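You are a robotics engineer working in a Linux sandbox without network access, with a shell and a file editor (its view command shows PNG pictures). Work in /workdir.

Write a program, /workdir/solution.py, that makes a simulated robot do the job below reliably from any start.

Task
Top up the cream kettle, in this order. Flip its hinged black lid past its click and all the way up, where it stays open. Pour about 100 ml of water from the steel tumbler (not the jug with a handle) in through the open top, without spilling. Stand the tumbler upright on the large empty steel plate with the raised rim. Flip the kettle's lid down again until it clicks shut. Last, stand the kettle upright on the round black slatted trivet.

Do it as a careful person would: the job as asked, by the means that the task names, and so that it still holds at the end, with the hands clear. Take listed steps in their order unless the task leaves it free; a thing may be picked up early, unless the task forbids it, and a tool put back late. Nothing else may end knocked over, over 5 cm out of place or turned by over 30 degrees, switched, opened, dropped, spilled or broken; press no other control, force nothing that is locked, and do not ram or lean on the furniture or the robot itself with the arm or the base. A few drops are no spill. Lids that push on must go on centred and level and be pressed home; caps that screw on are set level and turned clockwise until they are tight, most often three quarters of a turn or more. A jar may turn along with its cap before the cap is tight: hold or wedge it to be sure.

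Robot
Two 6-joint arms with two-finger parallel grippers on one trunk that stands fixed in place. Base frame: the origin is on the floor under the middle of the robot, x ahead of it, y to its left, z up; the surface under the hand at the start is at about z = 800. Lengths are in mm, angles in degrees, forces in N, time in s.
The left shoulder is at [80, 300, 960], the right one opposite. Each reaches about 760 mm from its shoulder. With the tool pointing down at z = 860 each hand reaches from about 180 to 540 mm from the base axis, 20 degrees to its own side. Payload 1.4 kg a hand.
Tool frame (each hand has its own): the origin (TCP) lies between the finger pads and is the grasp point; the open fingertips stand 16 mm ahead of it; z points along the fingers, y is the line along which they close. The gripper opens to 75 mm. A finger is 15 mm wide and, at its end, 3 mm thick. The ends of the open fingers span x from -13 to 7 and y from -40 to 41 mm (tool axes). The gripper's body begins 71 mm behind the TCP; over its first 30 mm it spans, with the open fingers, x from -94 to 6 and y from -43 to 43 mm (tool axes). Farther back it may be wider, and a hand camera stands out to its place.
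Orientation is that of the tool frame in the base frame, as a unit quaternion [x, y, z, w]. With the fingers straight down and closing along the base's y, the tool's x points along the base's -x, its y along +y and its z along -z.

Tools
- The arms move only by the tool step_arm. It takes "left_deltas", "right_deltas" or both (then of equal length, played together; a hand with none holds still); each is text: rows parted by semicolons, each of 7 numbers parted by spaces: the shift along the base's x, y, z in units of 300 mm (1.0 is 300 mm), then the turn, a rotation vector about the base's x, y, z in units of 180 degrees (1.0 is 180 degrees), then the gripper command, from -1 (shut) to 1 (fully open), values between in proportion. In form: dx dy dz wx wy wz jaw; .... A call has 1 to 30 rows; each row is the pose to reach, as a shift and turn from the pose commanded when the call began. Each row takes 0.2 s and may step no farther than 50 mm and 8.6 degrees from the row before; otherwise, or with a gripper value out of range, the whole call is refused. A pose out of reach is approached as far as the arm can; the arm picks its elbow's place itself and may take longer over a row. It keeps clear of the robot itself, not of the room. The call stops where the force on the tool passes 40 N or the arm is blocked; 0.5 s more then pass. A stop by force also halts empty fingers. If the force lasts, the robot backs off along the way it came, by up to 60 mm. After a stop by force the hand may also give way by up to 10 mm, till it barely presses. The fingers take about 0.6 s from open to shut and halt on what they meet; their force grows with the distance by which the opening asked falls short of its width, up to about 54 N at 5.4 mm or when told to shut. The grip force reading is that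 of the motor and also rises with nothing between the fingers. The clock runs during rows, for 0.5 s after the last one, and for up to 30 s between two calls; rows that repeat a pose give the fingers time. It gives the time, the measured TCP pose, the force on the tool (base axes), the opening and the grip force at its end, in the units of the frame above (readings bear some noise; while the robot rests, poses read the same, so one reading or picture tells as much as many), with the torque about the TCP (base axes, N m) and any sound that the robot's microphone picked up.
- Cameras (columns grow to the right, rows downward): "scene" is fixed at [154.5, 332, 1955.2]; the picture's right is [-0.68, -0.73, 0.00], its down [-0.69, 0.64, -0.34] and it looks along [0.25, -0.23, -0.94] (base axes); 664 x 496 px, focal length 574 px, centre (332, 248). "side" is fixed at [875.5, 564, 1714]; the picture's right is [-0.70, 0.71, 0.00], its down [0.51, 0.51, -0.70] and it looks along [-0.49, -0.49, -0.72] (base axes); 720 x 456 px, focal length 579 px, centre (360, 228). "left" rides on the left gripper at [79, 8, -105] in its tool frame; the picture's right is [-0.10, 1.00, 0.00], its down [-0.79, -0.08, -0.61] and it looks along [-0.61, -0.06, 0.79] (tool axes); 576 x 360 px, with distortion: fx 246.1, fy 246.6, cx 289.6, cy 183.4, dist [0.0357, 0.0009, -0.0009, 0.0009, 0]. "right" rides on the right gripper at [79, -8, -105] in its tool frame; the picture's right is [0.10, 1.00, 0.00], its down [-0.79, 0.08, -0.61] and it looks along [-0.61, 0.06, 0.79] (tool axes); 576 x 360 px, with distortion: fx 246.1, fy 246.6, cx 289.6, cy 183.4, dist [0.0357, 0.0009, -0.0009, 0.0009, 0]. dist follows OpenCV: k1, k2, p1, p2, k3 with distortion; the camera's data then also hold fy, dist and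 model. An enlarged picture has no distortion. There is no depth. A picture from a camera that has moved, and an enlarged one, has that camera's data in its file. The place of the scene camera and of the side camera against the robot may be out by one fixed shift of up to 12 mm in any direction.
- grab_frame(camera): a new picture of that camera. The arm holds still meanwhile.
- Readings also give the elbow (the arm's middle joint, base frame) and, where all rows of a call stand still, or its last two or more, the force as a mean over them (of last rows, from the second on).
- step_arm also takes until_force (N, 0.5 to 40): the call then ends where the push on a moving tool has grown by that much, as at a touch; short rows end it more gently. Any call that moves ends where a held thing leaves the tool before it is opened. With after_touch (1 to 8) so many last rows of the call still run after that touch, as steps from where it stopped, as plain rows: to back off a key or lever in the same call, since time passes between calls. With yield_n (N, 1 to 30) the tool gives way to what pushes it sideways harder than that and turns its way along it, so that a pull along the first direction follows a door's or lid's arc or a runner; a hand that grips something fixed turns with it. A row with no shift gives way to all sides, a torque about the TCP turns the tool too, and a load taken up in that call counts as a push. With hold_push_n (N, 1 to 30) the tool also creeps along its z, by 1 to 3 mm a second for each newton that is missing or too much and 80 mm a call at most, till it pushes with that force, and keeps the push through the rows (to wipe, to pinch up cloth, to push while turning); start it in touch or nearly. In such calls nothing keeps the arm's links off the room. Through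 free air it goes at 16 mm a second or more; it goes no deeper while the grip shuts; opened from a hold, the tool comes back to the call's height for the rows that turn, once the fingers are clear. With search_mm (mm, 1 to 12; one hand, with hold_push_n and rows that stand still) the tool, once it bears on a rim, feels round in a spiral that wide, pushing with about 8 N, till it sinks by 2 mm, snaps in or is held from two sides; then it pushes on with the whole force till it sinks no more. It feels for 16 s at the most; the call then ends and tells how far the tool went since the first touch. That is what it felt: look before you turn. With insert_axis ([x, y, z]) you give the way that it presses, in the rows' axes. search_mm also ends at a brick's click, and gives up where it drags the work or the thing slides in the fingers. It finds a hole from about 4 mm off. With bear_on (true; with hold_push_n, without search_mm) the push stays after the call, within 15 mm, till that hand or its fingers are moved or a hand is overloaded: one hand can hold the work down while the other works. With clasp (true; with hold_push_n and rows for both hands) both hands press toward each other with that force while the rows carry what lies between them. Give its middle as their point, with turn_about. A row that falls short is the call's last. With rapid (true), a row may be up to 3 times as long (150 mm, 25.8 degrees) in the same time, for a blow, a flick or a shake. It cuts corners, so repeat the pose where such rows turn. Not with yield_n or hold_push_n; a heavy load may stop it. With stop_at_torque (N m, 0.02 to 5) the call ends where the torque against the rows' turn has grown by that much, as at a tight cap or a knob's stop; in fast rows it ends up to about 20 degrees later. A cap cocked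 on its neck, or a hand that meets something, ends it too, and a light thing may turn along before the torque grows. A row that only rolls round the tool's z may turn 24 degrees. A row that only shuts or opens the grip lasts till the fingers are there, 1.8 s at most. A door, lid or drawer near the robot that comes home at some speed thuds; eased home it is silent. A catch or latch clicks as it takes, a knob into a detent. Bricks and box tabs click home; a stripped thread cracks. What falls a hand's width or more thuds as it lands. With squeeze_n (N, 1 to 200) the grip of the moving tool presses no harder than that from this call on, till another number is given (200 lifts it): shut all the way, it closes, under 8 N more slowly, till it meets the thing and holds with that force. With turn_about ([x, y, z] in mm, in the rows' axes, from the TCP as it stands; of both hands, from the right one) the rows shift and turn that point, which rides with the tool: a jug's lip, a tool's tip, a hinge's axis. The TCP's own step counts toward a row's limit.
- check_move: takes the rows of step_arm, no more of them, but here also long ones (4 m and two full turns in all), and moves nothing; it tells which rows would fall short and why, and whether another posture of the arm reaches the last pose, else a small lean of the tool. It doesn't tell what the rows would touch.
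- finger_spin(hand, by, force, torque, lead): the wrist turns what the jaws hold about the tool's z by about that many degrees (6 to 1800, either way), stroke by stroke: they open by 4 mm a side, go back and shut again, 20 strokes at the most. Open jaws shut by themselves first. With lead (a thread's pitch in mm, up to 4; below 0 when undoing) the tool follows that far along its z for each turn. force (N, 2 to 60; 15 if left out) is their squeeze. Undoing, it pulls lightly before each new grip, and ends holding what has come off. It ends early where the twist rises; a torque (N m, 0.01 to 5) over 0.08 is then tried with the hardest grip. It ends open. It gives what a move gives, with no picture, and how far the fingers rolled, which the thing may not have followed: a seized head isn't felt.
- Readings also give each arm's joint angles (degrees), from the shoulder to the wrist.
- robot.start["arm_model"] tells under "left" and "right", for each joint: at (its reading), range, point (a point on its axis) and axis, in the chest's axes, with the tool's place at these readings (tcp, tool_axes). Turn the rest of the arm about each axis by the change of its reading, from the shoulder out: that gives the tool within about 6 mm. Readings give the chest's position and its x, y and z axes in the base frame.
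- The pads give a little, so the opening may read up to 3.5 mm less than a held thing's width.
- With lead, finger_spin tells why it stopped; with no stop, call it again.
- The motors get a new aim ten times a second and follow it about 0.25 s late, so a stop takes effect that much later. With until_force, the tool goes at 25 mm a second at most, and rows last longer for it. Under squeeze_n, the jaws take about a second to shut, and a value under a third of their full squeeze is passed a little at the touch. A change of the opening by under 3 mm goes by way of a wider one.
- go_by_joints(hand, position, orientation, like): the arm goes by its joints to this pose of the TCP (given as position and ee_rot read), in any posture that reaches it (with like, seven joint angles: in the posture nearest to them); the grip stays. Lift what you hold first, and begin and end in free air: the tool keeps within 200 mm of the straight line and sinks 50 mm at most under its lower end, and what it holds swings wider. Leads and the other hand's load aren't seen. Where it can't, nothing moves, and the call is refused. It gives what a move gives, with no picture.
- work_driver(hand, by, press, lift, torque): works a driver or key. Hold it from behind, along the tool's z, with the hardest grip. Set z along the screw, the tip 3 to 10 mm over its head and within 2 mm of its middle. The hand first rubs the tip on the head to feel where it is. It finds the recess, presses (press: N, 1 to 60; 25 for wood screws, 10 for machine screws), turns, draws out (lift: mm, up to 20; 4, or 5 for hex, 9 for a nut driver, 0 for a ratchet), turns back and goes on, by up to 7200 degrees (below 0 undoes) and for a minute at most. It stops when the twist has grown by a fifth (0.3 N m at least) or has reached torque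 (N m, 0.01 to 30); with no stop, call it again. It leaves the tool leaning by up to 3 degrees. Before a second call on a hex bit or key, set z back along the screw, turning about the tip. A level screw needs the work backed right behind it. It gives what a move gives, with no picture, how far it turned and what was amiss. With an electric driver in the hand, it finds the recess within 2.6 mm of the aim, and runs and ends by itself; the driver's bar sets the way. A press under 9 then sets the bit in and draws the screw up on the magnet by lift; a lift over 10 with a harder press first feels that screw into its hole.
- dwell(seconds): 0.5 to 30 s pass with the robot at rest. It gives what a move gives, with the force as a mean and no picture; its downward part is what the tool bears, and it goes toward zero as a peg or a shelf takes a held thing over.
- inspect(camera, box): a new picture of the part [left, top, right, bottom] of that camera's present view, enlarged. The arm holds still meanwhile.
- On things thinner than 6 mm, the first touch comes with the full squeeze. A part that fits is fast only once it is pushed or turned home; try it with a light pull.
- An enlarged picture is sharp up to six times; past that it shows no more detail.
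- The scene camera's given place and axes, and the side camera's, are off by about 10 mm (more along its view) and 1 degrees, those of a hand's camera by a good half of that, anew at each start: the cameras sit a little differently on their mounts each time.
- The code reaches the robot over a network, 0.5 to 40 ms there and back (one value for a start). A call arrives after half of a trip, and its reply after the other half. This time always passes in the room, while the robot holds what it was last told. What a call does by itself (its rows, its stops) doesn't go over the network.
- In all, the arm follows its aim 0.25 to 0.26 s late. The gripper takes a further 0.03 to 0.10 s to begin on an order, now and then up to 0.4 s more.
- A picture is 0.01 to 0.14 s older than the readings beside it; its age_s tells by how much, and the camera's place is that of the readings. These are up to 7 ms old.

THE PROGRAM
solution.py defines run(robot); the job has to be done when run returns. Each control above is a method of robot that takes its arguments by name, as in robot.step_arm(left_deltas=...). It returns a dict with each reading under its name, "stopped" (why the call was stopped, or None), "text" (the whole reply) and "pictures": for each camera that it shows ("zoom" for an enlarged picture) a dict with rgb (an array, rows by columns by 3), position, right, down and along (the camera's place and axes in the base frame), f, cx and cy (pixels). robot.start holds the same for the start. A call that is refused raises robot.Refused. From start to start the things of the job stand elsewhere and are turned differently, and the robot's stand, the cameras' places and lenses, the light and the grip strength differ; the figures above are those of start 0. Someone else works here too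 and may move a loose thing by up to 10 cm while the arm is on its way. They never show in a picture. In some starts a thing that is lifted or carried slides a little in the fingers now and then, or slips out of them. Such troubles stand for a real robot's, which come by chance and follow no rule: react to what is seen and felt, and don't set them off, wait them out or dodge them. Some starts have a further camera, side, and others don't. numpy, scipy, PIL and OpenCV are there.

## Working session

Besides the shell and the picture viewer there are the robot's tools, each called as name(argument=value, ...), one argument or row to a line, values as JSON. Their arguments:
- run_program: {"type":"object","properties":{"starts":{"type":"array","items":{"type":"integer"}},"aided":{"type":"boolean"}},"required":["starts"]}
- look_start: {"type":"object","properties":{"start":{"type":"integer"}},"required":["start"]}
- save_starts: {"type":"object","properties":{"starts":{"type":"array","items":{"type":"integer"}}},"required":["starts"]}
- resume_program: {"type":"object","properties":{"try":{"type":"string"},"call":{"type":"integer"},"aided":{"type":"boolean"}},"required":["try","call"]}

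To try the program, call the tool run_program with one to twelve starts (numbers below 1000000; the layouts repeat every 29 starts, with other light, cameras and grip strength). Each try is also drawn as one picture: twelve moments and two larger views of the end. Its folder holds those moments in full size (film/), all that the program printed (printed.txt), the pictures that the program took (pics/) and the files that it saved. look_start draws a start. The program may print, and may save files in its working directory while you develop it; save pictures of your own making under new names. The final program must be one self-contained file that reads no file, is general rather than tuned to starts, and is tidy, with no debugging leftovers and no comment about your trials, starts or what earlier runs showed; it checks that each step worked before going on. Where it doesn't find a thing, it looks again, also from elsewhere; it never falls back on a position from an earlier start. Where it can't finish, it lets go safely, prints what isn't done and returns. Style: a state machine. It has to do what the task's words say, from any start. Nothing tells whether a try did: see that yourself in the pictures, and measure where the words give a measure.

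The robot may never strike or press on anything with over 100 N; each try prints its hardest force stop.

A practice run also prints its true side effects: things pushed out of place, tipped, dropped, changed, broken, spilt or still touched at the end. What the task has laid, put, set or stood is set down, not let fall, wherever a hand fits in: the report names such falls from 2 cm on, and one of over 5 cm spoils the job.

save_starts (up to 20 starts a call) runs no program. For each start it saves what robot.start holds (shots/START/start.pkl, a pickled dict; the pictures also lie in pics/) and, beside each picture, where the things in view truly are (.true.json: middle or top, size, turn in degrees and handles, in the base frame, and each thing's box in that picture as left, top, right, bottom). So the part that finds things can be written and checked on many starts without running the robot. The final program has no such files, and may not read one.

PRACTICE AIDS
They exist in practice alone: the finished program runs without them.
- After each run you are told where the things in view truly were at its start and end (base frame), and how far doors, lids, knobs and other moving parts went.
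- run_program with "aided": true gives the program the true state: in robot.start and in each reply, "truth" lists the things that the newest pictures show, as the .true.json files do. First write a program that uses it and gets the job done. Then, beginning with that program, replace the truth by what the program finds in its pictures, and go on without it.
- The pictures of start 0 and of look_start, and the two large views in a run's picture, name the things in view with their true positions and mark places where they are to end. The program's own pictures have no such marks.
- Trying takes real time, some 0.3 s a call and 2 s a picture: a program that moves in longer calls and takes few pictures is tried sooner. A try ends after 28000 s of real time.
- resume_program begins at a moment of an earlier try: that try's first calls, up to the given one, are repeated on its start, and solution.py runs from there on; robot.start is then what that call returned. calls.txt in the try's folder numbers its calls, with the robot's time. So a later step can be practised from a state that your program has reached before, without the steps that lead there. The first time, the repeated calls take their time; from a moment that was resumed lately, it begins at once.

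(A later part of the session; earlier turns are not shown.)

```bash
cd /workdir && cat src/e_arm.py src/f_room.py
```

```text
# ---------------------------------------------------------------- arms

JOINT_RANGE = np.array([(-140, 140), (-88, 118), (25, 175), (-88, 88), (-88, 88), (-118, 118)], float)
STIFFNESS = np.radians([80e3, 80e3, 80e3, 10e3, 10e3, 10e3])    # N mm to the degree
FRICTION = np.array([0.12, 0.25, 0.35, 0.32, 0.17, 0.17])       # degrees by which a joint trails
LOAD_FRICTION = 0.06
FINGER_CLOUD = cloud(skin(finger_shape()), 9)


def tool(azimuth, pitch, roll=0.0):
    """Axes of a hand that points along an azimuth and so far below level."""
    return rot(azimuth * Z) @ rot((90 + pitch) * Y) @ rot(roll * Z)


def backed(pose, distance):
    return pose.shifted(-distance * pose.R[:, 2])


def span(a, b):
    """Length of a move, with a turn counted as the way that a point 300 mm out goes."""
    return max(length(b.p - a.p), 5.3 * length(turn_of(b.R @ a.R.T)))


def steps_between(a, b, longest):
    count = int(span(a, b) / longest) + 1
    return [a.toward(b, (k + 1) / count) for k in range(count)]


def string_of_balls(a, b, radius, count):
    return np.insert(np.linspace(a, b, count), 3, radius, 1)


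@dataclass
class Load:
    """What a hand holds: its pose and its centre of mass in the tool frame, and the gap it leaves."""
    name: str
    pose: Pose
    centre: np.ndarray
    gap: float
    weight: float = 0.0


class Arm:
    """One arm. Its poses are true ones: readings corrected by joint offsets and a small shift."""

    def __init__(self, robot, name):
        self.robot, self.name = robot, name
        self.side = 1.0 if name == "left" else -1.0
        self.base = np.array([60.0, 300.0 * self.side, 960.0])
        self.park = Pose((245.0, 300.0 * self.side, 1080.0), tool(0, 40))
        self.error = np.zeros(9)
        self.lean = np.zeros(6)
        self.load = None
        self.mount = self.offsets = None
        self.jaw = 75.0
        self.read(robot.start)
        self.aim = self.command = self.first_reading = self.reading

    def holding(self, load):
        """This arm as it would be with a load, for planning."""
        other = copy.copy(self)
        other.load, other.gap = load, load.gap
        return other

    def read(self, reply):
        self.reading = Pose(reply[self.name + "_position"],
                            Rotation.from_quat(reply[self.name + "_ee_rot"]).as_matrix())
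        self.q = self.solve(self.reading)
        self.gap = reply[self.name + "_finger_gap"]

    def solve(self, pose):
        wrist = pose.p - 166.3 * pose.R[:, 2] - 44 * pose.R[:, 0] - self.base
        swing = np.arctan2(wrist[1], wrist[0])
        c, s = np.cos(swing), np.sin(swing)
        R = np.array([[c, s, 0], [-s, c, 0], [0, 0, 1]]) @ pose.R
        pitch = np.arctan2(-R[2, 2], R[0, 2]) + np.pi / 2
        out, up = np.hypot(wrist[0], wrist[1]) - 20 - 74 * np.sin(pitch), wrist[2] - 74 * np.cos(pitch)
        bend = np.arccos(np.clip((out ** 2 + up ** 2 - 264 ** 2 - 252.2 ** 2) / (2 * 264 * 252.2), -1, 1))
        shoulder = np.arctan2(out, up) - np.arctan2(252.2 * np.sin(bend), 264 + 252.2 * np.cos(bend))
        elbow = bend + np.radians(13.76)
        return np.degrees([swing, shoulder, elbow, pitch - shoulder - elbow,
                           -np.arcsin(np.clip(R[1, 2], -1, 1)), np.arctan2(R[1, 0], R[1, 1])])

    def chain(self, q):
        """Places and axes of the joints, and the pose of the tool."""
        out, across = heading(q[0]), heading(q[0] + 90)
        pitches = np.radians([q[1], q[1] + q[2] - 13.76, q[1] + q[2] + q[3]])[:, None]
        links = np.sin(pitches) * out + np.cos(pitches) * Z
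        places = np.cumsum([self.base, 20 * out, 264 * links[0], 252.2 * links[1], 74 * links[2], 0 * Z], 0)
        wrist = np.array([np.cross(across, links[2]), across, links[2]]).T
        R = wrist @ rot(q[4] * X) @ rot(q[5] * Z)
        axes = np.array([Z, across, across, across, wrist[:, 0], R[:, 2]])
        return places, axes, Pose(places[5] + 166.3 * R[:, 2] + 44 * R[:, 0], R)

    def true_pose(self, q, error):
        return self.chain(q + error[:6])[2].shifted(error[6:])

    @property
    def pose(self):
        return self.true_pose(self.q, self.error)

    def joints(self, pose):
        return self.solve(pose.shifted(-self.error[6:])) - self.error[:6]

    def sag(self, q, weight):
        """How far the joints give under the load."""
        if not weight:
            return np.zeros(6)
        places, axes, hand = self.chain(q)
        return weight * np.cross(axes, hand(self.load.centre) - places)[:, 2] / STIFFNESS

    def margin(self, pose):
        """Degrees left to the nearest joint limit."""
        q = self.joints(pose)
        ends = np.array([q, q + self.sag(q, self.load.weight if self.load else 0)])
        return min((ends - JOINT_RANGE[:, 0]).min(), (JOINT_RANGE[:, 1] - ends).min())

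    def balls(self, pose):
        """Balls that wrap the arm, the gripper's body and the camera, without the fingers."""
        places, axes, _ = self.chain(self.solve(pose))
        return np.vstack([
            string_of_balls(places[1], places[2], 45, 7), string_of_balls(places[2], places[3], 40, 8),
            string_of_balls(places[3], places[4], 40, 3),
            string_of_balls(places[4], places[4] - 60 * axes[4], 42, 3),
            string_of_balls(places[4], pose((-44, 0, -105)), 40, 3),
            string_of_balls(pose((-72, -35, -80)), pose((-16, -35, -80)), 26, 3),
            string_of_balls(pose((-72, 35, -80)), pose((-16, 35, -80)), 26, 3),
            string_of_balls(pose((5, 0, -125)), pose((65, 8 * self.side, -112)), 12, 5),
            [[*pose((84, 8 * self.side, -112)), 22]]])

    def order_for(self, q, weight):
        """The pose to command so that the soft joints come to rest at q."""
        sag = self.sag(q, weight)
        return self.chain(q + sag + self.lean * (FRICTION + LOAD_FRICTION * np.abs(sag)))[2]

    def follow(self, poses, speed=140.0, weight=None, touching=False, **options):
        """Go smoothly through poses; the weight borne changes evenly to the one given.

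        In free air a move begins from where the hand is, so that errors do not add up. In touch
        it begins from the last aim, so that forces do not add up. Gives the last reply.
        """
        borne = self.load.weight if self.load else 0.0
        weight = borne if weight is None else weight
        if not touching:
            self.aim, self.command = self.pose, self.order_for(self.q, borne)
        poses = [self.aim, *poses]
        marks = np.cumsum([0.0] + [span(a, b) + 1e-6 for a, b in zip(poses, poses[1:])])
        count = int(max(marks[-1] / (0.2 * speed), abs(weight - borne))) + 2
        q, orders = self.joints(self.aim), [self.command]
        for time in np.arange(1, count + 1) / count:
            place = np.interp(marks[-1] * time ** 2 * (3 - 2 * time), marks, range(len(poses)))
            leg = min(int(place), len(poses) - 2)
            before, q = q, self.joints(poses[leg].toward(poses[leg + 1], place - leg))
            self.lean = np.clip(self.lean + (q - before) / 0.15, -1, 1)
            orders += steps_between(orders[-1], self.order_for(q, borne + time * (weight - borne)), 44)
        self.aim = poses[-1]
        if self.load:
            self.load.weight = weight
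        return self.send(orders[1:] + orders[-1:], **options)

    def send(self, orders, **options):
        heard = ""
        for first in range(0, len(orders), 30):
            part = orders[first:first + 30]
            rows = [(*(pose.p - self.command.p) / 300, *turn_of(pose.R @ self.command.R.T) / 180,
                     self.jaw / 37.5 - 1) for pose in part]
            text = ";".join(" ".join(f"{value:.6f}" for value in row) for row in rows)
            reply = self.robot.step_arm(**{self.name + "_deltas": text}, **options)
            self.read(reply)
            self.command = part[-1]
            heard += reply["text"]
            note_move(self, reply)  #D
            if reply["stopped"]:
                self.aim, self.command = self.pose, self.reading
                raise Trouble(f"the {self.name} arm was stopped: {reply['stopped']}")
        return heard

    def settle(self, pose, within=2.0, tries=3):
        """Correct the hand's pose in free air till it is near enough."""
        for _ in range(tries):
            if length(self.pose.p - pose.p) < within and span(self.pose, pose) < 2.5 * within:
                return
            self.follow([pose], speed=50)

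    def creep(self, start, goal, speed=50.0):
        """Go along a line in legs, each of which makes up for the error of the one before."""
        for share in (0.4, 0.75, 1.0):
            self.follow([start.toward(goal, share)], speed)

    def weigh(self):
        """Take the load's weight from how far the joints have given."""
        sag = self.sag(self.q, 1.0)
        sag = sag + self.lean * LOAD_FRICTION * np.abs(sag)
        given = self.solve(self.command) - self.q - self.lean * FRICTION
        self.load.weight = max(given @ sag / (sag @ sag), 0.0)
        note("weigh", self.load.weight)  #D

    def set_jaw(self, gap, squeeze=200):
        self.jaw = gap
        self.send([self.command] * 3, squeeze_n=squeeze)


# ---------------------------------------------------------------- what is where

TREES = {name: cKDTree(cloud(shape, 5)) for name, shape in {**SHAPES, "lid": LID}.items()}
CARRIED = {"tumbler": cloud(SHAPES["tumbler"], 14), "kettle": cloud(SHAPES["kettle"], 24)}
BASES = {"tumbler": ("plate", PLATE_FLOOR, 75.0), "kettle": ("trivet", TRIVET_TOP, 75.0)}


class Room:
    """The known places of the things, and the free space that they leave to the arms."""

    def __init__(self, arms):
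        self.arms = arms
        self.poses = {}
        self.lid = 0.0

    def with_kettle(self, pose):
        other = copy.copy(self)
        other.poses = {**self.poses, "kettle": pose}
        return other

    def shape(self, name, lid=None):
        if name != "kettle":
            return SHAPES[name]
        return SHAPES[name] + LID.placed(lid_pose(self.lid if lid is None else lid))

    def placed(self, name):
        for arm in self.arms:
            if arm.load and arm.load.name == name:
                return self.shape(name).placed(arm.pose @ arm.load.pose)
        return self.shape(name).placed(self.poses[name])

    def resting(self, name, pose):
        """A thing's pose, set upright on what lies under it."""
        base, height, reach = BASES.get(name, (None, 0.0, 0.0))
        on_base = base in self.poses and length((pose.p - self.poses[base].p)[:2]) < reach
        return standing(pose.p[0], pose.p[1], pose.yaw, COUNTER + height * on_base)

    def distance(self, name, balls, lid=None):
        pose = self.poses["kettle"] @ lid_pose(self.lid if lid is None else lid) if name == "lid" else self.poses[name]
        return (TREES[name].query(pose.inverse()(balls[:, :3]), distance_upper_bound=95)[0] - balls[:, 3]).min()

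    def clearance(self, arm, pose, touch=(), gap=None, lid=None):
        """Free space round an arm and its load; fingers and load may meet what touch names."""
        gap = arm.gap if gap is None else gap
        tips = [(FINGER_CLOUD + gap / 2 * Y) * (1, side, 1) for side in (1, -1)]
        if arm.load:
            tips.append(arm.load.pose(CARRIED[arm.load.name]))
        body = arm.balls(pose)
        whole = np.vstack([body, np.insert(pose(np.vstack(tips)), 3, 0.0, 1)])
        names = [name for name in self.poses if not (arm.load and arm.load.name == name)]
        names += ["lid"] * ("kettle" in names)
        gaps = [self.distance(name, body if name in touch else whole, lid) for name in names
                if not (name == "tumbler" and name in touch)]
        if "counter" not in touch:
            gaps.append((whole[:, 2] - whole[:, 3]).min() - COUNTER)
        for other in self.arms:
            if other.name != arm.name:
                balls = other.balls(other.pose)
                balls = np.vstack([balls, [*other.pose((-30, 0, -30)), 65]])
                gaps.append((length(whole[:, None, :3] - balls[:, :3]) - whole[:, 3:] - balls[:, 3]).min() - 15)
        return min(min(gaps), 50.0)

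    def route(self, arm, goal, start=None):
        """Waypoints to a goal that keep clear of things and keep a load upright."""
        start = start or arm.pose
        ends = [(pose, self.clearance(arm, pose) - 3, min(arm.margin(pose) - 1, 3)) for pose in (start, goal)]
        floor = min(start.p[2], goal.p[2])

        def passable(a, b, wanted):
            poses = steps_between(a, b, 25)
            return (all(arm.margin(pose) > min(end[2] for end in ends) for pose in poses)
                    and all(self.clearance(arm, pose) > min(wanted, *(room + 0.15 * length(pose.p - end.p)
                                                                      for end, room, _ in ends))
                            for pose in poses[::3] + poses))

        detours = []
        for share, rise, pull, swing in product((0.5, 0.15, 0.85, 0.0, 1.0), (0, 50, 110, 180, 260),
                                                (0, 70, 150, -70), (0, 35, -35)):
            via = start.toward(goal, share)
            via = via.shifted(rise * Z - pull * heading(bearing(via.p - arm.base))).turned(swing * Z)
            detours.append([via, goal])
        if not arm.load:
            joints = np.linspace(arm.solve(start), arm.solve(goal), 7)[1:-1]
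            for rise in (0, 60, 130):
                detours.append([arm.chain(q)[2].shifted(rise * Z) for q in joints] + [goal])
            for back, rise in product((0, 60), (0, 60, 150)):
                detours.append([backed(start, back).shifted(rise * Z), arm.park,
                                backed(goal, back).shifted(rise * Z), goal])
        detours = [way for way in detours if min(pose.p[2] for pose in way) >= floor - 1]
        detours.sort(key=lambda way: sum(span(a, b) + length(b.p - a.p) for a, b in zip([start] + way, way)))
        for wanted in (35, 20):
            for way in detours:
                if all(passable(a, b, wanted) for a, b in zip([start] + way, way)):
                    return way
        raise Trouble(f"the {arm.name} arm has no free way")
```

```bash
cd /workdir && cat src/g_plans.py src/k_job.py
```

```text
# ---------------------------------------------------------------- choosing grips

STANDOFF = 65.0
KNOB_GAP = 56.0
HANDLE_GAP = 56.0
RIM_GAP = 36.0
LIFT = 45.0
KETTLE_WEIGHT = 10.0
TUMBLER_WEIGHT = 2.4
REGRIP_COST = 50.0


def shortage(value, ample):
    return 100.0 * max(1 - value / ample, 0.0) ** 2


def best_plan(room, options, what):
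    """The option with the most room to spare.

    An option is (cost, arm, checks, result); a check is a pose, the clearance that is ample there,
    and the arguments for Room.clearance.
    """
    ranked = []
    for cost, arm, checks, result in options:
        if all(arm.margin(pose) > 3 for pose, _, _ in checks):
            ranked.append((cost + shortage(min(arm.margin(pose) for pose, _, _ in checks), 25), arm, checks, result))
    ranked.sort(key=lambda option: option[0])
    least, best = np.inf, None
    for cost, arm, checks, result in ranked:
        worst = 0.0
        for pose, ample, arguments in checks:
            if cost + worst >= least:
                break
            lack = shortage(room.clearance(arm, pose, **arguments), ample)
            worst = max(worst, lack if lack < 60 else np.inf)
        if cost + worst < least:
            least, best = cost + worst, result
            kept = arm, checks  #D
    if best is None:
        raise OutOfReach(f"no way was found to {what}")
    note("plan", what, kept[0].name, round(least), "margin", round(min(kept[0].margin(p) for p, _, _ in kept[1])), "clear", [round(room.clearance(kept[0], p, **a)) for p, _, a in kept[1]], "az/pitch", [(round(bearing(p.R[:, 2])), round(p.tilt - 90)) for p, _, _ in (kept[1][0], kept[1][-1])])  #D
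    return least, best


def drawn_back(pose):
    """A hand's pose after it has drawn back, nearly level, from a thing that stands."""
    return pose.shifted(-STANDOFF * heading(bearing(pose.R[:, 2])) + 10 * Z)


def azimuths(arm, point, step=10):
    """Directions from which an arm may come at a point, each with how far it is from straight."""
    return [(bearing(point - arm.base) + aside, abs(aside)) for aside in range(-80, 81, step)]


def knob_grip(kettle, azimuth, pitches, angle):
    """The hand on the knob at a lid angle. The knob swivels between the pads as the pitch changes."""
    pitch = np.interp(angle, (0, LID_OPEN), pitches)
    return kettle @ lid_pose(angle) @ Pose(KNOB, tool(azimuth, pitch)) @ Pose((4, 0, -4))


def plan_lid(room, first, last):
    """An arm, and the azimuth and pitches of knob_grip, to swing the lid between two angles."""
    kettle = room.poses["kettle"]

    def options():
        for arm in room.arms:
            for (azimuth, aside), shut, raised in product(azimuths(arm, kettle.p), (25, 38, 52),
                                                          (20, 32, 45, 60, 80, 100, 120)):
                grip = azimuth - kettle.yaw, (shut, raised)
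                way = [(knob_grip(kettle, *grip, angle), angle) for angle in np.linspace(first, last, 4)]
                ends = [(backed(pose, STANDOFF), angle) for pose, angle in (way[0], way[-1])]
                checks = [(pose, 18, dict(touch=["lid"], gap=KNOB_GAP, lid=angle)) for pose, angle in way + ends]
                yield 0.05 * aside + 0.2 * abs(shut - 38) + 0.3 * max(38 - raised, 0), arm, checks, (arm, *grip)

    return best_plan(room, options(), "swing the lid")


def tumbler_grip(arm, azimuth):
    """A hand that pinches the tumbler's wall on the arm's own side, in the tumbler's frame.

    The rim is wider than the jaws open, so the tumbler cannot be held firmly round its body.
    """
    return Pose(R=rot(azimuth * Z)) @ Pose((3.0, 33.5 * arm.side, 86.0), rot(-13.5 * arm.side * X) @ tool(0, 32))


def above_rim(pose):
    return pose.shifted(48 * Z - 20 * heading(bearing(pose.R[:, 2])))


def tumbler_load(arm, weight):
    held = tumbler_grip(arm, 0).shifted(2 * Z).inverse()
    return Load("tumbler", held, held(38 * Z), 8.0, weight)


def plan_tumbler(room, arm, foot):
    """The azimuth from which an arm takes the tumbler from a place, or sets it down there."""
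    def options():
        for azimuth, aside in azimuths(arm, foot, 8):
            grip = tumbler_grip(arm, azimuth).shifted(foot)
            checks = [(pose, 30, dict(touch=["tumbler", "plate", "counter"], gap=RIM_GAP))
                      for pose in (grip, above_rim(grip), grip.shifted(100 * Z))]
            yield 0.1 * aside + 0.3 * max(abs(azimuth) - 40, 0), arm, checks, azimuth

    return best_plan(room, options(), "reach the tumbler's place")


def pouring(kettle, load, azimuth, direction, rise, forward, tilt):
    """The hand that tilts the tumbler toward a direction, with its lip over the kettle's mouth.

    The lip is raised by rise, and kept off the lid by being so far forward, toward the spout.
    """
    height = MOUTH + rise + np.interp(tilt, (0, 25, 45, 70, 90), (96, 85, 40, 14, 5))
    lip = kettle((-forward, 0, height)) - 15 * heading(direction)
    upright = Pose(lip - TUMBLER_HEIGHT * Z - LIP_RADIUS * heading(direction), rot(azimuth * Z))
    return upright.turned(tilt * heading(direction + 90), lip) @ load.pose.inverse()


def plan_pour(room, arm):
    """Azimuth, direction, rise and forward for pouring."""
    kettle = room.poses["kettle"]

    def options():
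        for (azimuth, aside), way, rise, forward in product(azimuths(arm, kettle.p), (90, 105, 120, 135),
                                                            (22, 40), (5, 18)):
            plan = azimuth, azimuth - way * arm.side, rise, forward
            checks = [(pouring(kettle, arm.load, *plan, tilt), 30, {}) for tilt in (70, 55, 42, 28)]
            yield 0.05 * aside + 0.2 * abs(way - 105) + 0.4 * (rise - 22) + 0.3 * (forward - 5), arm, checks, plan

    return best_plan(room, options(), "pour")


def handle_grip(azimuth, pitch):
    """A hand on the upright bar of the handle, in the kettle's frame."""
    return Pose(HANDLE_X * X + 122 * Z + 8 * heading(azimuth), tool(azimuth, pitch))


def kettle_load(grip, weight, gap=23.0):
    return Load("kettle", grip.inverse(), grip.inverse()((5, 0, 80)), gap, weight)


def handle_costs(room, spot):
    """For each grip that can take the kettle up from a spot or set it down there, how tight it is."""
    trial, costs = room.with_kettle(spot), {}
    for arm, azimuth, pitch in product(room.arms, range(75, 286, 15), (12, 25)):
        grip = handle_grip(azimuth, pitch)
        laden = arm.holding(kettle_load(grip, KETTLE_WEIGHT))
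        on, near, up = spot @ grip, drawn_back(spot @ grip), spot.shifted(LIFT * Z) @ grip
        if arm.margin(on) > 3 and (margin := min(arm.margin(near), laden.margin(on), laden.margin(up))) > 3:
            free = min(*(trial.clearance(arm, pose, ["kettle"], HANDLE_GAP) for pose in (on, near)),
                       trial.clearance(laden, on, ["counter"] + ["trivet"] * int(spot.p[2] > COUNTER), 23))
            if free > 8:
                costs[arm, azimuth, pitch] = shortage(margin, 20) + shortage(free, 20) + max(abs(azimuth - 180) - 80, 0)
    return costs


def plan_carry(room, goals, stops):
    """The next carry (arm, grip, spot) on the cheapest way to one of the (spot, cost) goals.

    Where one grip will not do, the kettle is set down at some of the stops and taken anew.
    """
    spots = [room.poses["kettle"]] + [spot for spot, _ in goals] + stops
    grips = lru_cache(None)(lambda k: handle_costs(room, spots[k]))
    queue, done, order = [(0.0, 0, 0, None)], set(), count(1)
    while queue:
        cost, _, here, first = heapq.heappop(queue)
        if 1 <= here <= len(goals):
            note("plan carry", first[0].name, round(cost), round(bearing(first[1].R[:, 2])), round(first[1].tilt - 90), first[2].p, round(first[2].yaw), "goal", spots[here].p, round(spots[here].yaw))  #D
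            return first
        if here in done:
            continue
        done.add(here)
        for there in range(1, len(spots)):
            if there > len(goals) and queue and queue[0][0] < cost + REGRIP_COST and queue[0][2] <= len(goals):
                break
            turn = abs(wrap(spots[there].yaw - spots[here].yaw))
            shared = {key: value + grips(there)[key] for key, value in grips(here).items()
                      if turn <= 150 and key in grips(there)}
            if shared:
                arm, azimuth, pitch = key = min(shared, key=shared.get)
                price = shared[key] + 0.05 * turn + (goals[there - 1][1] if there <= len(goals) else REGRIP_COST)
                heapq.heappush(queue, (cost + price, next(order), there,
                                       first or (arm, handle_grip(azimuth, pitch), spots[there])))
    raise OutOfReach("no way was found to carry the kettle")


def kettle_stops(room):
    """Poses of the kettle at its own place, and at places nearer to the robot between the other things."""
    x, y, _ = room.poses["kettle"].p
    front = min(x, room.poses["plate"].p[0], room.poses["trivet"].p[0])
    nearer = max(x - 90, front)
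    places = {(round(x), round(y))} | {(round(nearer), round(y + aside)) for aside in (0, -60, 60)}
    return [standing(*place, yaw) for place in sorted(places) for yaw in range(0, 360, 20)]


def work_cost(room, spot, pourer):
    """How tight it is to work the lid and to pour, with the kettle at a spot."""
    trial = room.with_kettle(spot)
    trial.lid = LID_OPEN
    try:
        return plan_lid(trial, 0, LID_OPEN)[0] + plan_pour(trial, pourer.holding(tumbler_load(pourer, TUMBLER_WEIGHT)))[0]
    except OutOfReach:
        return np.inf


# ---------------------------------------------------------------- the job

class Job:
    """A state machine: each state is a method that does one step, checks it and gives the next state."""

    def __init__(self, robot):
        self.robot = robot
        self.arms = [Arm(robot, name) for name in ("left", "right")]
        self.room = Room(self.arms)
        self.eyes = Eyes(robot, self.room)
        self.kettle_weight = KETTLE_WEIGHT
        self.spot = None
        self.poured = False

    def run(self):
        state = self.survey
        while state:
            note("=====", state.__name__)  #D
            state = state()

    # moves that the states share

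    def travel(self, arm, goal, speed=180.0):
        arm.follow(self.room.route(arm, goal), speed)

    def park(self):
        for arm in self.arms:
            if span(arm.pose, arm.park) > 60:
                self.travel(arm, arm.park)

    def reach(self, arm, name, near, grip, gap):
        """Bring the open fingers round a thing, after a close look at it."""
        self.arm, arm.jaw = arm, 75.0
        self.travel(arm, near)
        arm.settle(near, 4)
        self.eyes.sight(arm, name)
        arm.jaw = gap
        arm.follow([near.toward(grip, 0.3)], 60)
        arm.settle(near.toward(grip, 0.3))
        arm.follow([grip], 50)
        arm.settle(grip, tries=2)
        if length(arm.pose.p - grip.p) > 8:
            raise Trouble(f"the fingers did not get round the {name}")

    def lift(self, arm, load, weight, height):
        arm.load = load
        raised = arm.pose.shifted(height * Z)
        arm.follow([raised], 45, weight=weight)
        arm.weigh()
        arm.settle(raised, 4)

    def set_down(self, arm, spot):
        """Lower a load on to a spot till it stands, and let go."""
        name, down = arm.load.name, spot @ arm.load.pose.inverse()
        arm.follow([down.shifted(14 * Z)], 50)
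        arm.settle(down.shifted(14 * Z), 3)
        arm.follow([down], 25)
        for depth in (6, 14, 22, 30):
            arm.follow([down.shifted(-depth * Z)], 25, weight=0.0, touching=True)
            if arm.pose.p[2] - arm.aim.p[2] > 4:
                break
        note_pose("set down", name, arm.pose @ arm.load.pose)  #D
        self.room.poses[name] = self.room.resting(name, arm.pose @ arm.load.pose)
        arm.load = None
        arm.set_jaw(75.0 if name == "tumbler" else HANDLE_GAP)
        arm.follow([drawn_back(arm.pose)], 70)

    def swing_lid(self, first, last):
        _, (arm, *how) = plan_lid(self.room, first, np.clip(last, 0, LID_OPEN))
        kettle = self.room.poses["kettle"]
        way = [knob_grip(kettle, *how, angle) for angle in np.linspace(first, last, 15)]
        self.reach(arm, "kettle", backed(way[0], STANDOFF), way[0], KNOB_GAP)
        arm.set_jaw(0, squeeze=20)
        arm.follow(way[1:], 70)
        note_pose("swung", "kettle", kettle)  #D
        arm.set_jaw(KNOB_GAP)
        self.room.lid = np.clip(last, 0, LID_OPEN)
        arm.follow([backed(arm.pose, STANDOFF)], 80)

    # states

    def survey(self):
        for arm in self.arms:
            arm.follow([arm.pose.shifted(110 * Z), arm.park], 180)
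        self.eyes.survey()
        return self.calibrate

    def calibrate(self):
        kettle = self.room.poses["kettle"].p
        for arm in self.arms:
            self.eyes.calibrate_mount(arm)
            shots = []
            for aside, pitch, roll in ((-30, 46, 45), (0, 62, 0), (22, 50, -45)):
                azimuth = bearing(kettle - arm.base) + aside * arm.side
                pose = Pose(kettle - 240 * heading(azimuth) + 260 * Z, tool(azimuth, pitch, roll * arm.side))
                if arm.margin(pose) > 3:
                    self.travel(arm, pose)
                    shots.append((self.eyes.look(arm=arm), arm.q))
            self.eyes.calibrate_joints(arm, shots)
            self.park()
        return self.open_lid

    def open_lid(self):
        self.swing_lid(0, LID_OPEN + 3)
        self.park()
        self.eyes.check("kettle")
        return self.take_tumbler

    def take_tumbler(self):
        self.eyes.check("tumbler")
        _, (arm, azimuth) = plan_tumbler(self.room)
        tumbler = self.room.poses["tumbler"]
        grip = tumbler_grip(tumbler, azimuth)
        self.reach(arm, "tumbler", drawn_back(grip), grip, 75.0)
        note_pose("reached", "tumbler", tumbler)  #D
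        arm.set_jaw(0, squeeze=30)
        note_pose("gripped", "tumbler", tumbler)  #D
        self.lift(arm, tumbler_load(0.0, tumbler.inverse() @ grip, arm.gap), TUMBLER_WEIGHT, 40)
        self.eyes.see_load(arm)
        return self.pour

    def pour(self):
        arm = self.arm
        _, how = plan_pour(self.room, arm)

        def tilted(tilt):
            return pouring(self.room.poses["kettle"], arm.load, *how, tilt)

        self.travel(arm, tilted(25), 110)
        self.eyes.see_load(arm)
        arm.follow([tilted(35)], 60)
        arm.settle(tilted(35))
        arm.follow([tilted(tilt) for tilt in np.linspace(35, 65, 6)], 35)
        self.robot.dwell(seconds=2)
        self.eyes.see_load(arm)
        arm.follow([tilted(tilt) for tilt in np.linspace(65, 25, 6)], 90)
        return self.place_tumbler

    def place_tumbler(self):
        arm = self.arm
        self.eyes.check("plate")
        plate = self.room.poses["plate"].p
        turn = bearing(arm.load.pose.R[2])
        spots = [standing(*plate[:2], azimuth - turn, COUNTER + PLATE_FLOOR) for azimuth, _ in azimuths(arm, plate)]
        spot = max(spots, key=lambda s: min(arm.margin(s @ arm.load.pose.inverse()), arm.margin(drawn_back(s @ arm.load.pose.inverse())), 20) - 0.05 * abs(wrap(s.yaw + turn)))
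        self.travel(arm, spot.shifted(45 * Z) @ arm.load.pose.inverse(), 130)
        self.eyes.see_load(arm)
        self.set_down(arm, spot)
        self.park()
        self.eyes.check("tumbler")
        return self.shut_lid

    def shut_lid(self):
        self.eyes.check("kettle")
        self.swing_lid(LID_OPEN, -12)
        self.park()
        return self.take_kettle

    def take_kettle(self):
        self.eyes.check("kettle")
        self.eyes.check("trivet")
        trivet = self.room.poses["trivet"].p
        goals = [(standing(*trivet[:2], yaw, COUNTER + TRIVET_TOP), 0.0) for yaw in range(0, 360, 20)]
        arm, grip, self.spot = plan_carry(self.room, goals, kettle_stops(self.room))
        pose = self.room.poses["kettle"] @ grip
        self.reach(arm, "kettle", drawn_back(pose), pose, HANDLE_GAP)
        arm.set_jaw(0)
        self.lift(arm, kettle_load(grip, 0.0, arm.gap), self.kettle_weight, LIFT)
        self.eyes.see_load(arm)
        return self.place_kettle

    def place_kettle(self):
        arm = self.arm
        above = self.spot.shifted(LIFT * Z - (self.spot.p[2] - COUNTER) * Z)
        arm.follow([above @ arm.load.pose.inverse()], 90)
        self.eyes.see_load(arm)
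        self.set_down(arm, self.spot)
        self.park()
        self.eyes.check("kettle")


def run(robot):
    Job(robot).run()
```

```bash
cd /workdir && cat src/d_vision.py src/h_search.py src/i_eyes.py src/j_water.py
```

```text
# ---------------------------------------------------------------- outlines in pictures

class View:
    """A picture, the pose of its camera, and balls (x, y, z, radius) that may hide things in it."""

    def __init__(self, picture, balls=()):
        axes = np.array([picture["right"], picture["down"], picture["along"]], float).T
        self.pose = Pose(picture["position"], Rotation.from_matrix(axes).as_matrix())
        self.f = np.array([picture["f"], picture.get("fy", picture["f"])], float)
        self.centre = np.array([picture["cx"], picture["cy"]], float) - 0.5
        self.balls = np.reshape(balls, (-1, 4))
        self.rgb = np.ascontiguousarray(picture["rgb"], np.uint8)
        if "dist" in picture:
            lens = np.array([[self.f[0], 0, self.centre[0]], [0, self.f[1], self.centre[1]], [0, 0, 1]])
            self.rgb = cv2.undistort(self.rgb, lens, np.array(picture["dist"], float))
        self.size = np.array(self.rgb.shape[1::-1])
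        self.tone = cv2.GaussianBlur(np.sqrt(self.rgb.astype(np.float32) + 4), (0, 0), 0.8)
        self.slope = np.dstack([cv2.Sobel(self.tone, -1, 1, 0, scale=0.125),
                                cv2.Sobel(self.tone, -1, 0, 1, scale=0.125)])
        self.grain = 0.06 + 2.5 * float(np.median(np.abs(self.slope[::4, ::4])))

    def from_pose(self, pose):
        other = copy.copy(self)
        other.pose = pose
        return other

    def unhidden(self):
        other = copy.copy(self)
        other.balls = self.balls[:0]
        return other

    def depth(self, points):
        return (points - self.pose.p) @ self.pose.R[:, 2]

    def scale(self, point):
        """Pixels to the millimetre at a point."""
        return self.f[0] / np.maximum(self.depth(point), 30.0)

    def project(self, points):
        local = (points - self.pose.p) @ self.pose.R
        return local[..., :2] / np.maximum(local[..., 2:], 5.0) * self.f + self.centre

    def shows(self, points, border=4):
        uv = self.project(points)
        return np.all((uv > border) & (uv < self.size - 1 - border), -1) & (self.depth(points) > 20)

    def edge_field(self, blur):
        """Edge strength times cos and sin of twice the edge's direction: clutter averages to zero."""
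        gx, gy = self.slope[..., :3], self.slope[..., 3:]
        power = (gx * gx + gy * gy).mean(2, keepdims=True)
        field = np.dstack([(gx * gx - gy * gy).mean(2), (2 * gx * gy).mean(2)]) / (power + self.grain ** 2)
        return cv2.GaussianBlur(field, (0, 0), blur)


def sample(image, uv):
    """Values of an image at a two-dimensional array of pixel places; zero outside it."""
    return cv2.remap(image, np.clip(uv, -99, 9999).astype(np.float32), None, cv2.INTER_LINEAR)


def behind_balls(points, eye, balls):
    """Which points a ball hides from the eye."""
    rays, far = unit(points - eye), length(points - eye)
    centres = balls[:, :3] - eye
    along = rays @ centres.T
    crossed = length(centres) ** 2 - along ** 2 < balls[:, 3] ** 2
    return np.any(crossed & (along > balls[:, 3]) & (along < far[:, None] + balls[:, 3]), 1)


def cross2(a, b):
    return a[..., 0] * b[..., 1] - a[..., 1] * b[..., 0]


class Outline:
    """Evenly spread points on the visible silhouettes and creases of a mesh."""

    def __init__(self, view, mesh, count=400, cover=None, border=4):
        whole = mesh if cover is None else mesh + cover
        uv, depth = view.project(whole.points), view.depth(whole.points)
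        corner = uv[whole.quads]
        front = cross2(corner[:, 2] - corner[:, 0], corner[:, 3] - corner[:, 1]) < 0
        ends = mesh.ends[mesh.marked | (front[mesh.sides[:, 0]] != front[mesh.sides[:, 1]])]
        ends = ends[depth[ends].min(1) > 20]
        spans = length(np.diff(np.clip(uv[ends], -view.size, 2 * view.size), axis=1)[:, 0])
        total = np.concatenate([[0.0], np.cumsum(spans)])
        places = (np.arange(count if total[-1] > 0 else 0) + 0.5) * total[-1] / count
        edge = np.searchsorted(total, places) - 1
        self.ends, self.share = ends[edge], ((places - total[edge]) / spans[edge])[:, None]
        points = self.on(mesh)
        keep = view.shows(points, border) & ~behind_balls(points, view.pose.p, view.balls)
        keep[keep] = ~self._covered(view, points[keep], whole.quads, uv, depth)
        self.ends, self.share = self.ends[keep], self.share[keep]
        self.points = points[keep]
        self.uv = view.project(self.points)
        self.tangent = unit(uv[self.ends[:, 1]] - uv[self.ends[:, 0]])
        self.normal = self.tangent[:, ::-1] * (1, -1)

    def __len__(self):
        return len(self.ends)

    def on(self, mesh):
        """The same points on another placement of the mesh."""
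        return (1 - self.share) * mesh.points[self.ends[:, 0]] + self.share * mesh.points[self.ends[:, 1]]

    @staticmethod
    def _covered(view, points, quads, uv, depth):
        faces = np.vstack([quads[:, :3], quads[:, (0, 2, 3)]])
        faces = faces[depth[faces].min(1) > 5]
        low, high, at = uv[faces].min(1), uv[faces].max(1), view.project(points)
        i, j = np.nonzero((at[:, :1] >= low[:, 0]) & (at[:, :1] <= high[:, 0])
                          & (at[:, 1:] >= low[:, 1]) & (at[:, 1:] <= high[:, 1]))
        spokes = uv[faces[j]] - at[i, None]
        areas = cross2(np.roll(spokes, -1, 1), np.roll(spokes, -2, 1))
        inside = np.all(areas > 0, 1) | np.all(areas < 0, 1)
        i, j, areas = i[inside], j[inside], areas[inside]
        surface = areas.sum(1) / (areas / depth[faces[j]]).sum(1)
        return np.isin(np.arange(len(points)), i[surface < view.depth(points)[i] - 1.5])

    def agreement(self, field, uv):
        """Mean edge support for each set of pixel places of these points."""
        nx, ny = self.normal.T
        wanted = np.stack([nx * nx - ny * ny, 2 * nx * ny], -1).astype(np.float32)
        return np.einsum("cpk,pk->c", sample(field, uv), wanted) / len(self)

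    def match(self, view, reach):
        """For each point the offset in pixels to the likeliest edge across it, and its strength."""
        steps = np.arange(-int(2 * reach) - 2, int(2 * reach) + 3)
        line = self.uv[:, None] + steps[:, None] * self.normal[:, None]
        slope = np.mean([sample(view.slope, line + k * self.tangent[:, None]) for k in (-1.5, 0, 1.5)], 0)
        slope = slope.reshape(len(self), len(steps), 2, 3)
        across = np.sqrt((np.einsum("psdc,pd->psc", slope, self.normal) ** 2).mean(2))
        along = np.sqrt((np.einsum("psdc,pd->psc", slope, self.tangent) ** 2).mean(2))
        before, here, after = across[:, :-2], across[:, 1:-1], across[:, 2:]
        clean = np.maximum(here - 1.5 * along[:, 1:-1], 0) * ((here >= before) & (here > after))
        strength = clean ** 2 / (clean ** 2 + view.grain ** 2)
        merit = strength * clean ** 0.3 * np.exp(-0.5 * (steps[1:-1] / reach) ** 2)
        best = np.arange(len(self)), merit.argmax(1)
        nudge = 0.5 * (after - before)[best] / np.maximum((2 * here - before - after)[best], 1e-6)
        return steps[1:-1][best[1]] + np.clip(nudge, -0.5, 0.5), strength[best]


def fit(scene, start, spread, reaches, prior=None, count=400):
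    """Fit parameters so that outlines lie on edges.

    scene(parameters) lists (view, mesh, cover) triples; prior and spread tell what is known
    beforehand; reaches are the search widths of the rounds, in mm. Gives the parameters and for
    each triple the share of its outline that lies on an edge.
    """
    x, spread = np.array(start, float), np.array(spread, float)
    prior = x.copy() if prior is None else np.array(prior, float)
    for reach in reaches:
        terms = scene(x)
        nudged = [scene(x + 0.01 * step) for step in np.eye(len(x))]
        rows, misses, trust, widths, owner = [], [], [], [], []
        for k, (view, mesh, cover) in enumerate(terms):
            line = Outline(view, mesh, count, cover)
            if len(line) < 8:
                continue
            width = max(reach * float(np.median(view.scale(line.points))), 1.2)
            miss, strength = line.match(view, width)
            moved = np.array([n[k][0].project(line.on(n[k][1])) - line.uv for n in nudged])
            rows.append((moved * line.normal).sum(2).T / 0.01)
            misses.append(miss)
            trust.append(strength)
            widths.append(np.full(len(line), width))
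            owner.append(np.full(len(line), k))
        if not rows:
            return x, np.zeros(len(terms))
        rows, misses, trust, widths, owner = map(np.concatenate, (rows, misses, trust, widths, owner))
        step = np.zeros(len(x))
        for slack in (1.0, 0.7, 0.5, 0.4, 0.3, 0.3):
            weight = trust / (1 + ((misses - rows @ step) / (slack * widths)) ** 2) / widths ** 2
            step = np.linalg.solve((rows.T * weight) @ rows + np.diag(spread ** -2.0),
                                   rows.T @ (weight * misses) + (prior - x) / spread ** 2)
        x = x + step
    hits = trust * (np.abs(misses - rows @ step) < widths)
    return x, np.array([hits[owner == k].sum() / max((owner == k).sum(), 1) for k in range(len(terms))])


def best_shift(terms, half):
    """The shift of some meshes, up to so many mm each way, that best lays them on the edges."""
    step = half / 10
    shifts = np.array(list(product(np.arange(-10, 11) * step, repeat=3)))
    scores = -0.02 * length(shifts) / half
    for view, mesh, cover in terms:
        line = Outline(view, mesh, 300, cover)
        if len(line) > 20:
            field = view.edge_field(max(0.5 * step * float(np.median(view.scale(line.points))), 1.0))
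            scores += line.agreement(field, view.project(line.points + shifts[:, None]))
    return shifts[scores.argmax()]


def aim_error(view, mesh, cover, pixels):
    """The turn of a camera that best slides an outline onto the edges in its picture."""
    line = Outline(view, mesh, 500, cover)
    if len(line) < 20:
        return np.zeros(3)
    shifts = grid(pixels, pixels / 24)[:, :2]
    best = shifts[line.agreement(view.edge_field(max(pixels / 24, 1.0)), line.uv + shifts[:, None]).argmax()]
    seen, expected = (unit(view.pose.R @ np.append((line.uv.mean(0) + shift - view.centre) / view.f, 1))
                      for shift in (best, 0))
    return np.degrees(np.cross(seen, expected))


# ---------------------------------------------------------------- finding things

ROUND_PART = {**SHAPES, "kettle": kettle_body(0.0) + skin(circles([(0, 200), (58, 200), (0, 210)])),
              "trivet": TRIVET_RING}
YAWS = {"kettle": range(0, 360, 8), "trivet": range(0, 180, 6), "tumbler": [0], "plate": [0]}


def peaks(view, field, shape, count):
    """The places on the counter, within the arms' reach, where a round shape agrees best with the edges."""
    places, scores, shifts = [], [], grid(57, 3)
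    for x, y in product(range(380, 750, 117), range(-470, 600, 117)):
        line = Outline(view, shape.placed(standing(x, y)), 160, border=-1000)
        if len(line) > 25:
            places.append(shifts + (x, y, COUNTER))
            scores.append(line.agreement(field, view.project(line.points + shifts[:, None])))
    if not places:
        return
    places, scores = np.vstack(places), np.concatenate(scores)
    for _ in range(count):
        best = places[scores.argmax()]
        scores[length(places - best) < 25] = -1
        yield best


def candidates(view, name, shape, cover=None):
    """Likely poses of a thing in a wide picture, the best first, each with its score."""
    field, shifts, found = view.edge_field(1.0), grid(8, 2), []
    for place in peaks(view, field, ROUND_PART[name], 5):
        tries = []
        for yaw in YAWS[name]:
            pose = Pose(place, rot(yaw * Z))
            line = Outline(view, shape.placed(pose), 400, cover)
            if len(line) > 40:
                scores = line.agreement(field, view.project(line.points + shifts[:, None]))
                tries.append((scores.max() * len(line) / (len(line) + 60), pose.shifted(shifts[scores.argmax()])))
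        found += sorted(tries, key=lambda one: -one[0])[:1]
    return sorted(found, key=lambda one: -one[0])


class Eyes:
    """Keeps the room's picture of the things, and the arms' errors, true to what the cameras show."""

    SURE = 0.5      # share of an outline that lies on edges when the thing is really there

    def __init__(self, robot, room):
        self.robot, self.room = robot, room
        self.frames = {name: View(picture) for name, picture in robot.start["pictures"].items()}
        self.scene = self.frames["scene"].pose

    def picture(self, camera, pose, points=None, balls=()):
        """A new view from a camera that stands at pose, enlarged round some points."""
        frame = self.frames[camera].from_pose(pose)
        if points is None:
            return View(self.robot.grab_frame(camera=camera)["pictures"][camera], balls).from_pose(pose)
        uv = np.clip(frame.project(points), 0, frame.size)
        pad = 25 * frame.scale(points.mean(0))
        half = np.clip(((np.ptp(uv, axis=0) / 2 + pad) / frame.size).max(), 1 / 12, 1 / 2) * frame.size
        middle = np.clip((uv.min(0) + uv.max(0)) / 2, half, frame.size - half)
        corners = [int(round(value)) for value in (*(middle - half), *(middle + half))]
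        return View(self.robot.inspect(camera=camera, box=corners)["pictures"]["zoom"], balls).from_pose(pose)

    def look(self, points=None, arm=None):
        """A view from overhead, or from an arm's camera."""
        balls = np.vstack([other.balls(other.pose) for other in self.room.arms if other is not arm]) + (0, 0, 0, 6)
        if arm:
            return self.picture(arm.name, arm.pose @ arm.mount, points, balls)
        return self.picture("scene", self.scene, points, balls)

    def cover(self, *names):
        """All that may hide the things named."""
        room = self.room
        return joined([(fingers(arm.gap) + PALM).placed(arm.pose) for arm in room.arms]
                      + [room.placed(name) for name in room.poses if name not in names])

    def survey(self):
        """Find all things, and the overhead camera's true pose from them and the robot's own stand."""
        given, spread = self.frames["scene"].pose, [3, 3, 3, 0.6, 0.6, 0.6]
        wide = self.look().from_pose(given)
        error, _ = fit(lambda x: [(wide.from_pose(given.nudged(x)), STAND, None)],
                       [0, 0, 0, *aim_error(wide, STAND, None, 24)], spread, (12, 8, 5, 3), np.zeros(6), 800)
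        self.scene = given.nudged(error)
        self.room.poses.clear()
        views = {name: self.find(name, wide=wide.from_pose(self.scene)) for name in SHAPES}
        views = {name: view for name, view in views.items() if view}
        found = dict(self.room.poses)
        parts = {name: (self.room.shape(name), self.cover(name)) for name in views}

        def poses(x):
            return {name: slid(found[name], x[6 + 3 * k:]) for k, name in enumerate(views)}

        def scene(x):
            camera = given.nudged(x)
            return [(wide.from_pose(camera), STAND, None)] + [
                (views[name].from_pose(camera), parts[name][0].placed(pose), parts[name][1])
                for name, pose in poses(x).items()]

        x, support = fit(scene, [*error] + [0, 0, 0] * len(views), spread + [20, 20, 5] * len(views),
                         (3, 2, 1.5, 1, 1), np.zeros(6 + 3 * len(views)), 800)
        self.scene = given.nudged(x)
        self.room.poses.update(poses(x))
        note("survey", x[:6], support * 100); [note_pose("  ", n, p) for n, p in self.room.poses.items()]  #D

    def measure(self, name, pose, arm=None):
        """Fit a standing thing near a pose. Gives the view, the pose, its support and the share in view."""
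        shape, cover = self.room.shape(name), self.cover(name)
        view = self.look(pose(shape.points), arm)
        x, support = fit(lambda x: [(view, shape.placed(slid(pose, x)), cover)], np.zeros(3), (8, 8, 4),
                         (8, 5, 3, 2, 1.5, 1.2), count=600)
        placed = shape.placed(slid(pose, x))
        share = len(Outline(view, placed, 200, cover)) / max(len(Outline(view.unhidden(), placed, 200, border=-1000)), 1)
        note_pose("measure", name, slid(pose, x), "sup", support[0], "share", share); note_fit(name, [(view, placed, cover)])  #D
        return view, slid(pose, x), support[0], share

    def find(self, name, arm=None, wide=None):
        """Search for a thing. Gives the close view that shows it, if there is one."""
        for score, pose in candidates(wide or self.look(arm=arm), name, self.room.shape(name), self.cover(name))[:3]:
            note("candidate", name, score)  #D
            view, pose, support, share = self.measure(name, self.room.resting(name, pose), arm)
            if support > self.SURE and share > 0.25:
                self.room.poses[name] = pose
                return view
        return None

    def check(self, name):
        """See whether a thing is where it was, else search for it. Tells whether its place is known."""
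        if name in self.room.poses:
            _, pose, support, share = self.measure(name, self.room.poses[name])
            if share < 0.15:
                return True
            if support > self.SURE:
                self.room.poses[name] = pose
                return True
        return self.find(name) is not None

    def calibrate_mount(self, arm):
        """Find where a hand's camera sits, from the outlines of the fingers."""
        given = arm.first_reading.inverse() @ self.frames[arm.name].pose
        shots = []
        for gap in (20, 75):
            arm.set_jaw(gap)
            tips = fingers(75).points
            shots.append((self.picture(arm.name, given, tips[tips[:, 2] > -40]), fingers(arm.gap), PALM))
        arm.mount = self.fit_mount(given, shots)

    def fit_mount(self, given, shots):
        def scene(x):
            return [(view.from_pose(given.nudged(x)), shape, cover) for view, shape, cover in shots]

        x, support = fit(scene, [*-best_shift(shots, 28), 0, 0, 0], [4] * 3 + [0.2] * 3,
                         (4, 3, 2, 1.5, 1, 0.7, 0.5), np.zeros(6))
        note("mount", x, support * 100); note_fit("mount", scene(x)[1:])  #D
        if support.min() < self.SURE:
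            raise Trouble("a hand's camera does not show the fingers clearly")
        return given.nudged(x)

    def camera_pose(self, arm, view):
        """Where a hand's camera stood, from the things in its view, and the support for that."""
        hand = (fingers(arm.gap) + PALM).placed(arm.mount.inverse())
        things = joined(self.room.placed(name) for name in self.room.poses)

        def scene(change):
            camera = view.pose.nudged(change)
            return [(view.from_pose(camera), things, hand.placed(camera))]

        turn = aim_error(view, self.room.placed("kettle"), hand.placed(view.pose), 42)
        turn, _ = fit(lambda x: scene(np.append(np.zeros(3), x)), turn, (4, 4, 4), (12, 9, 6), np.zeros(3), 2000)
        change, support = fit(scene, [0, 0, 0, *turn], [5] * 3 + [4] * 3, (8, 6, 4, 3, 2, 2), np.zeros(6), 2000)
        note("camera", arm.name, change, support * 100); note_fit("camera", scene(change))  #D
        return view.pose.nudged(change), support[0]

    def calibrate_joints(self, arm, sightings):
        """Find an arm's joint offsets from its camera's true poses; a sighting is (joints, pose)."""
        target = self.room.poses["kettle"](100 * Z)

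        def misses(error):
            rows = [error[:6] / 3, error[6:] / 2]
            for q, seen in sightings:
                camera = arm.true_pose(q, error) @ arm.mount
                rows += [turn_of(camera.R @ seen.R.T) / 0.5, (camera.inverse()(target) - seen.inverse()(target)) / 2]
            return np.concatenate(rows)

        arm.error = arm.offsets = least_squares(misses, np.zeros(9), loss="soft_l1").x
        note("offsets", arm.name, arm.error, "rest", np.abs(misses(arm.error)[9:].reshape(-1, 6)).max(0) * [.5, .5, .5, 2, 2, 2])  #D

    def sight(self, arm, name):
        """Trim an arm's error by a close look at the thing that it is about to take."""
        shape, cover = self.room.placed(name), self.cover(name)
        view = self.look(shape.points, arm)
        shift, support = fit(lambda x: [(view, shape.placed(Pose(x)), cover)], best_shift([(view, shape, cover)], 18),
                             (1.5, 1.5, 1.5), (2.5, 1.5, 1.2, 1), np.zeros(3), 700)
        note("sight", arm.name, name, shift, support * 100); note_fit("sight", [(view, shape.placed(Pose(shift)), cover)])  #D
        if support[0] < 0.45:
            raise Trouble(f"the {name} is not where it was")
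        arm.error = arm.error - np.append(np.zeros(6), shift)

    def see_load(self, arm):
        """Find how a thing lies in the hand, from overhead and from the hand's own camera."""
        load, hand = arm.load, arm.pose
        shape, cover = self.room.shape(load.name), self.cover(load.name)
        pose = hand @ load.pose
        views = [self.look(pose(shape.points)), self.look(pose(shape.points), arm)]

        def lying(x):
            return pose.turned(x[3:6], hand.p).shifted(x[:3])

        def scene(x):
            placed = shape.placed(lying(x))
            return [(views[0].from_pose(self.scene.shifted(x[6:])), placed, cover), (views[1], placed, cover)]

        x, support = fit(scene, np.zeros(9), [4, 4, 4, 3, 3, 3, 1, 1, 1], (10, 8, 6, 4, 3, 2, 1.5, 1.2), count=600)
        note_pose("see_load", load.name, lying(x), x, support * 100); note_fit("load", scene(x))  #D
        if support.max() < 0.4:
            raise Trouble(f"the {load.name} is not seen in the hand")
        load.pose = hand.inverse() @ lying(x)
        arm.error = arm.error - np.append(np.zeros(6), x[6:])


# ---------------------------------------------------------------- water

PORTION = 100.0


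def water_volume(level, tilt=0.0):
    """Millilitres in the tumbler when, so tilted, the water stands at a level on its low side."""
    z = np.arange(3.25, TUMBLER_HEIGHT, 0.5)
    r = inner_radius(z)
    reach = (inner_radius(level) + (z - level) / max(np.tan(np.radians(tilt)), 0.007)) / r
    angle = np.arccos(np.clip(reach, -1, 1))
    return np.sum(r ** 2 * (angle - np.sin(angle) * np.cos(angle))) * 0.5 / 1000


def inner_radius(z):
    return np.interp(z, (4, 95), (26.0, 35.1))


def tilt_keeping(volume):
    """The tilt at which so much water just stays in the tumbler."""
    tilts = np.arange(96.0, 0, -2)
    return np.interp(volume, [water_volume(TUMBLER_HEIGHT, tilt) for tilt in tilts], tilts)
```

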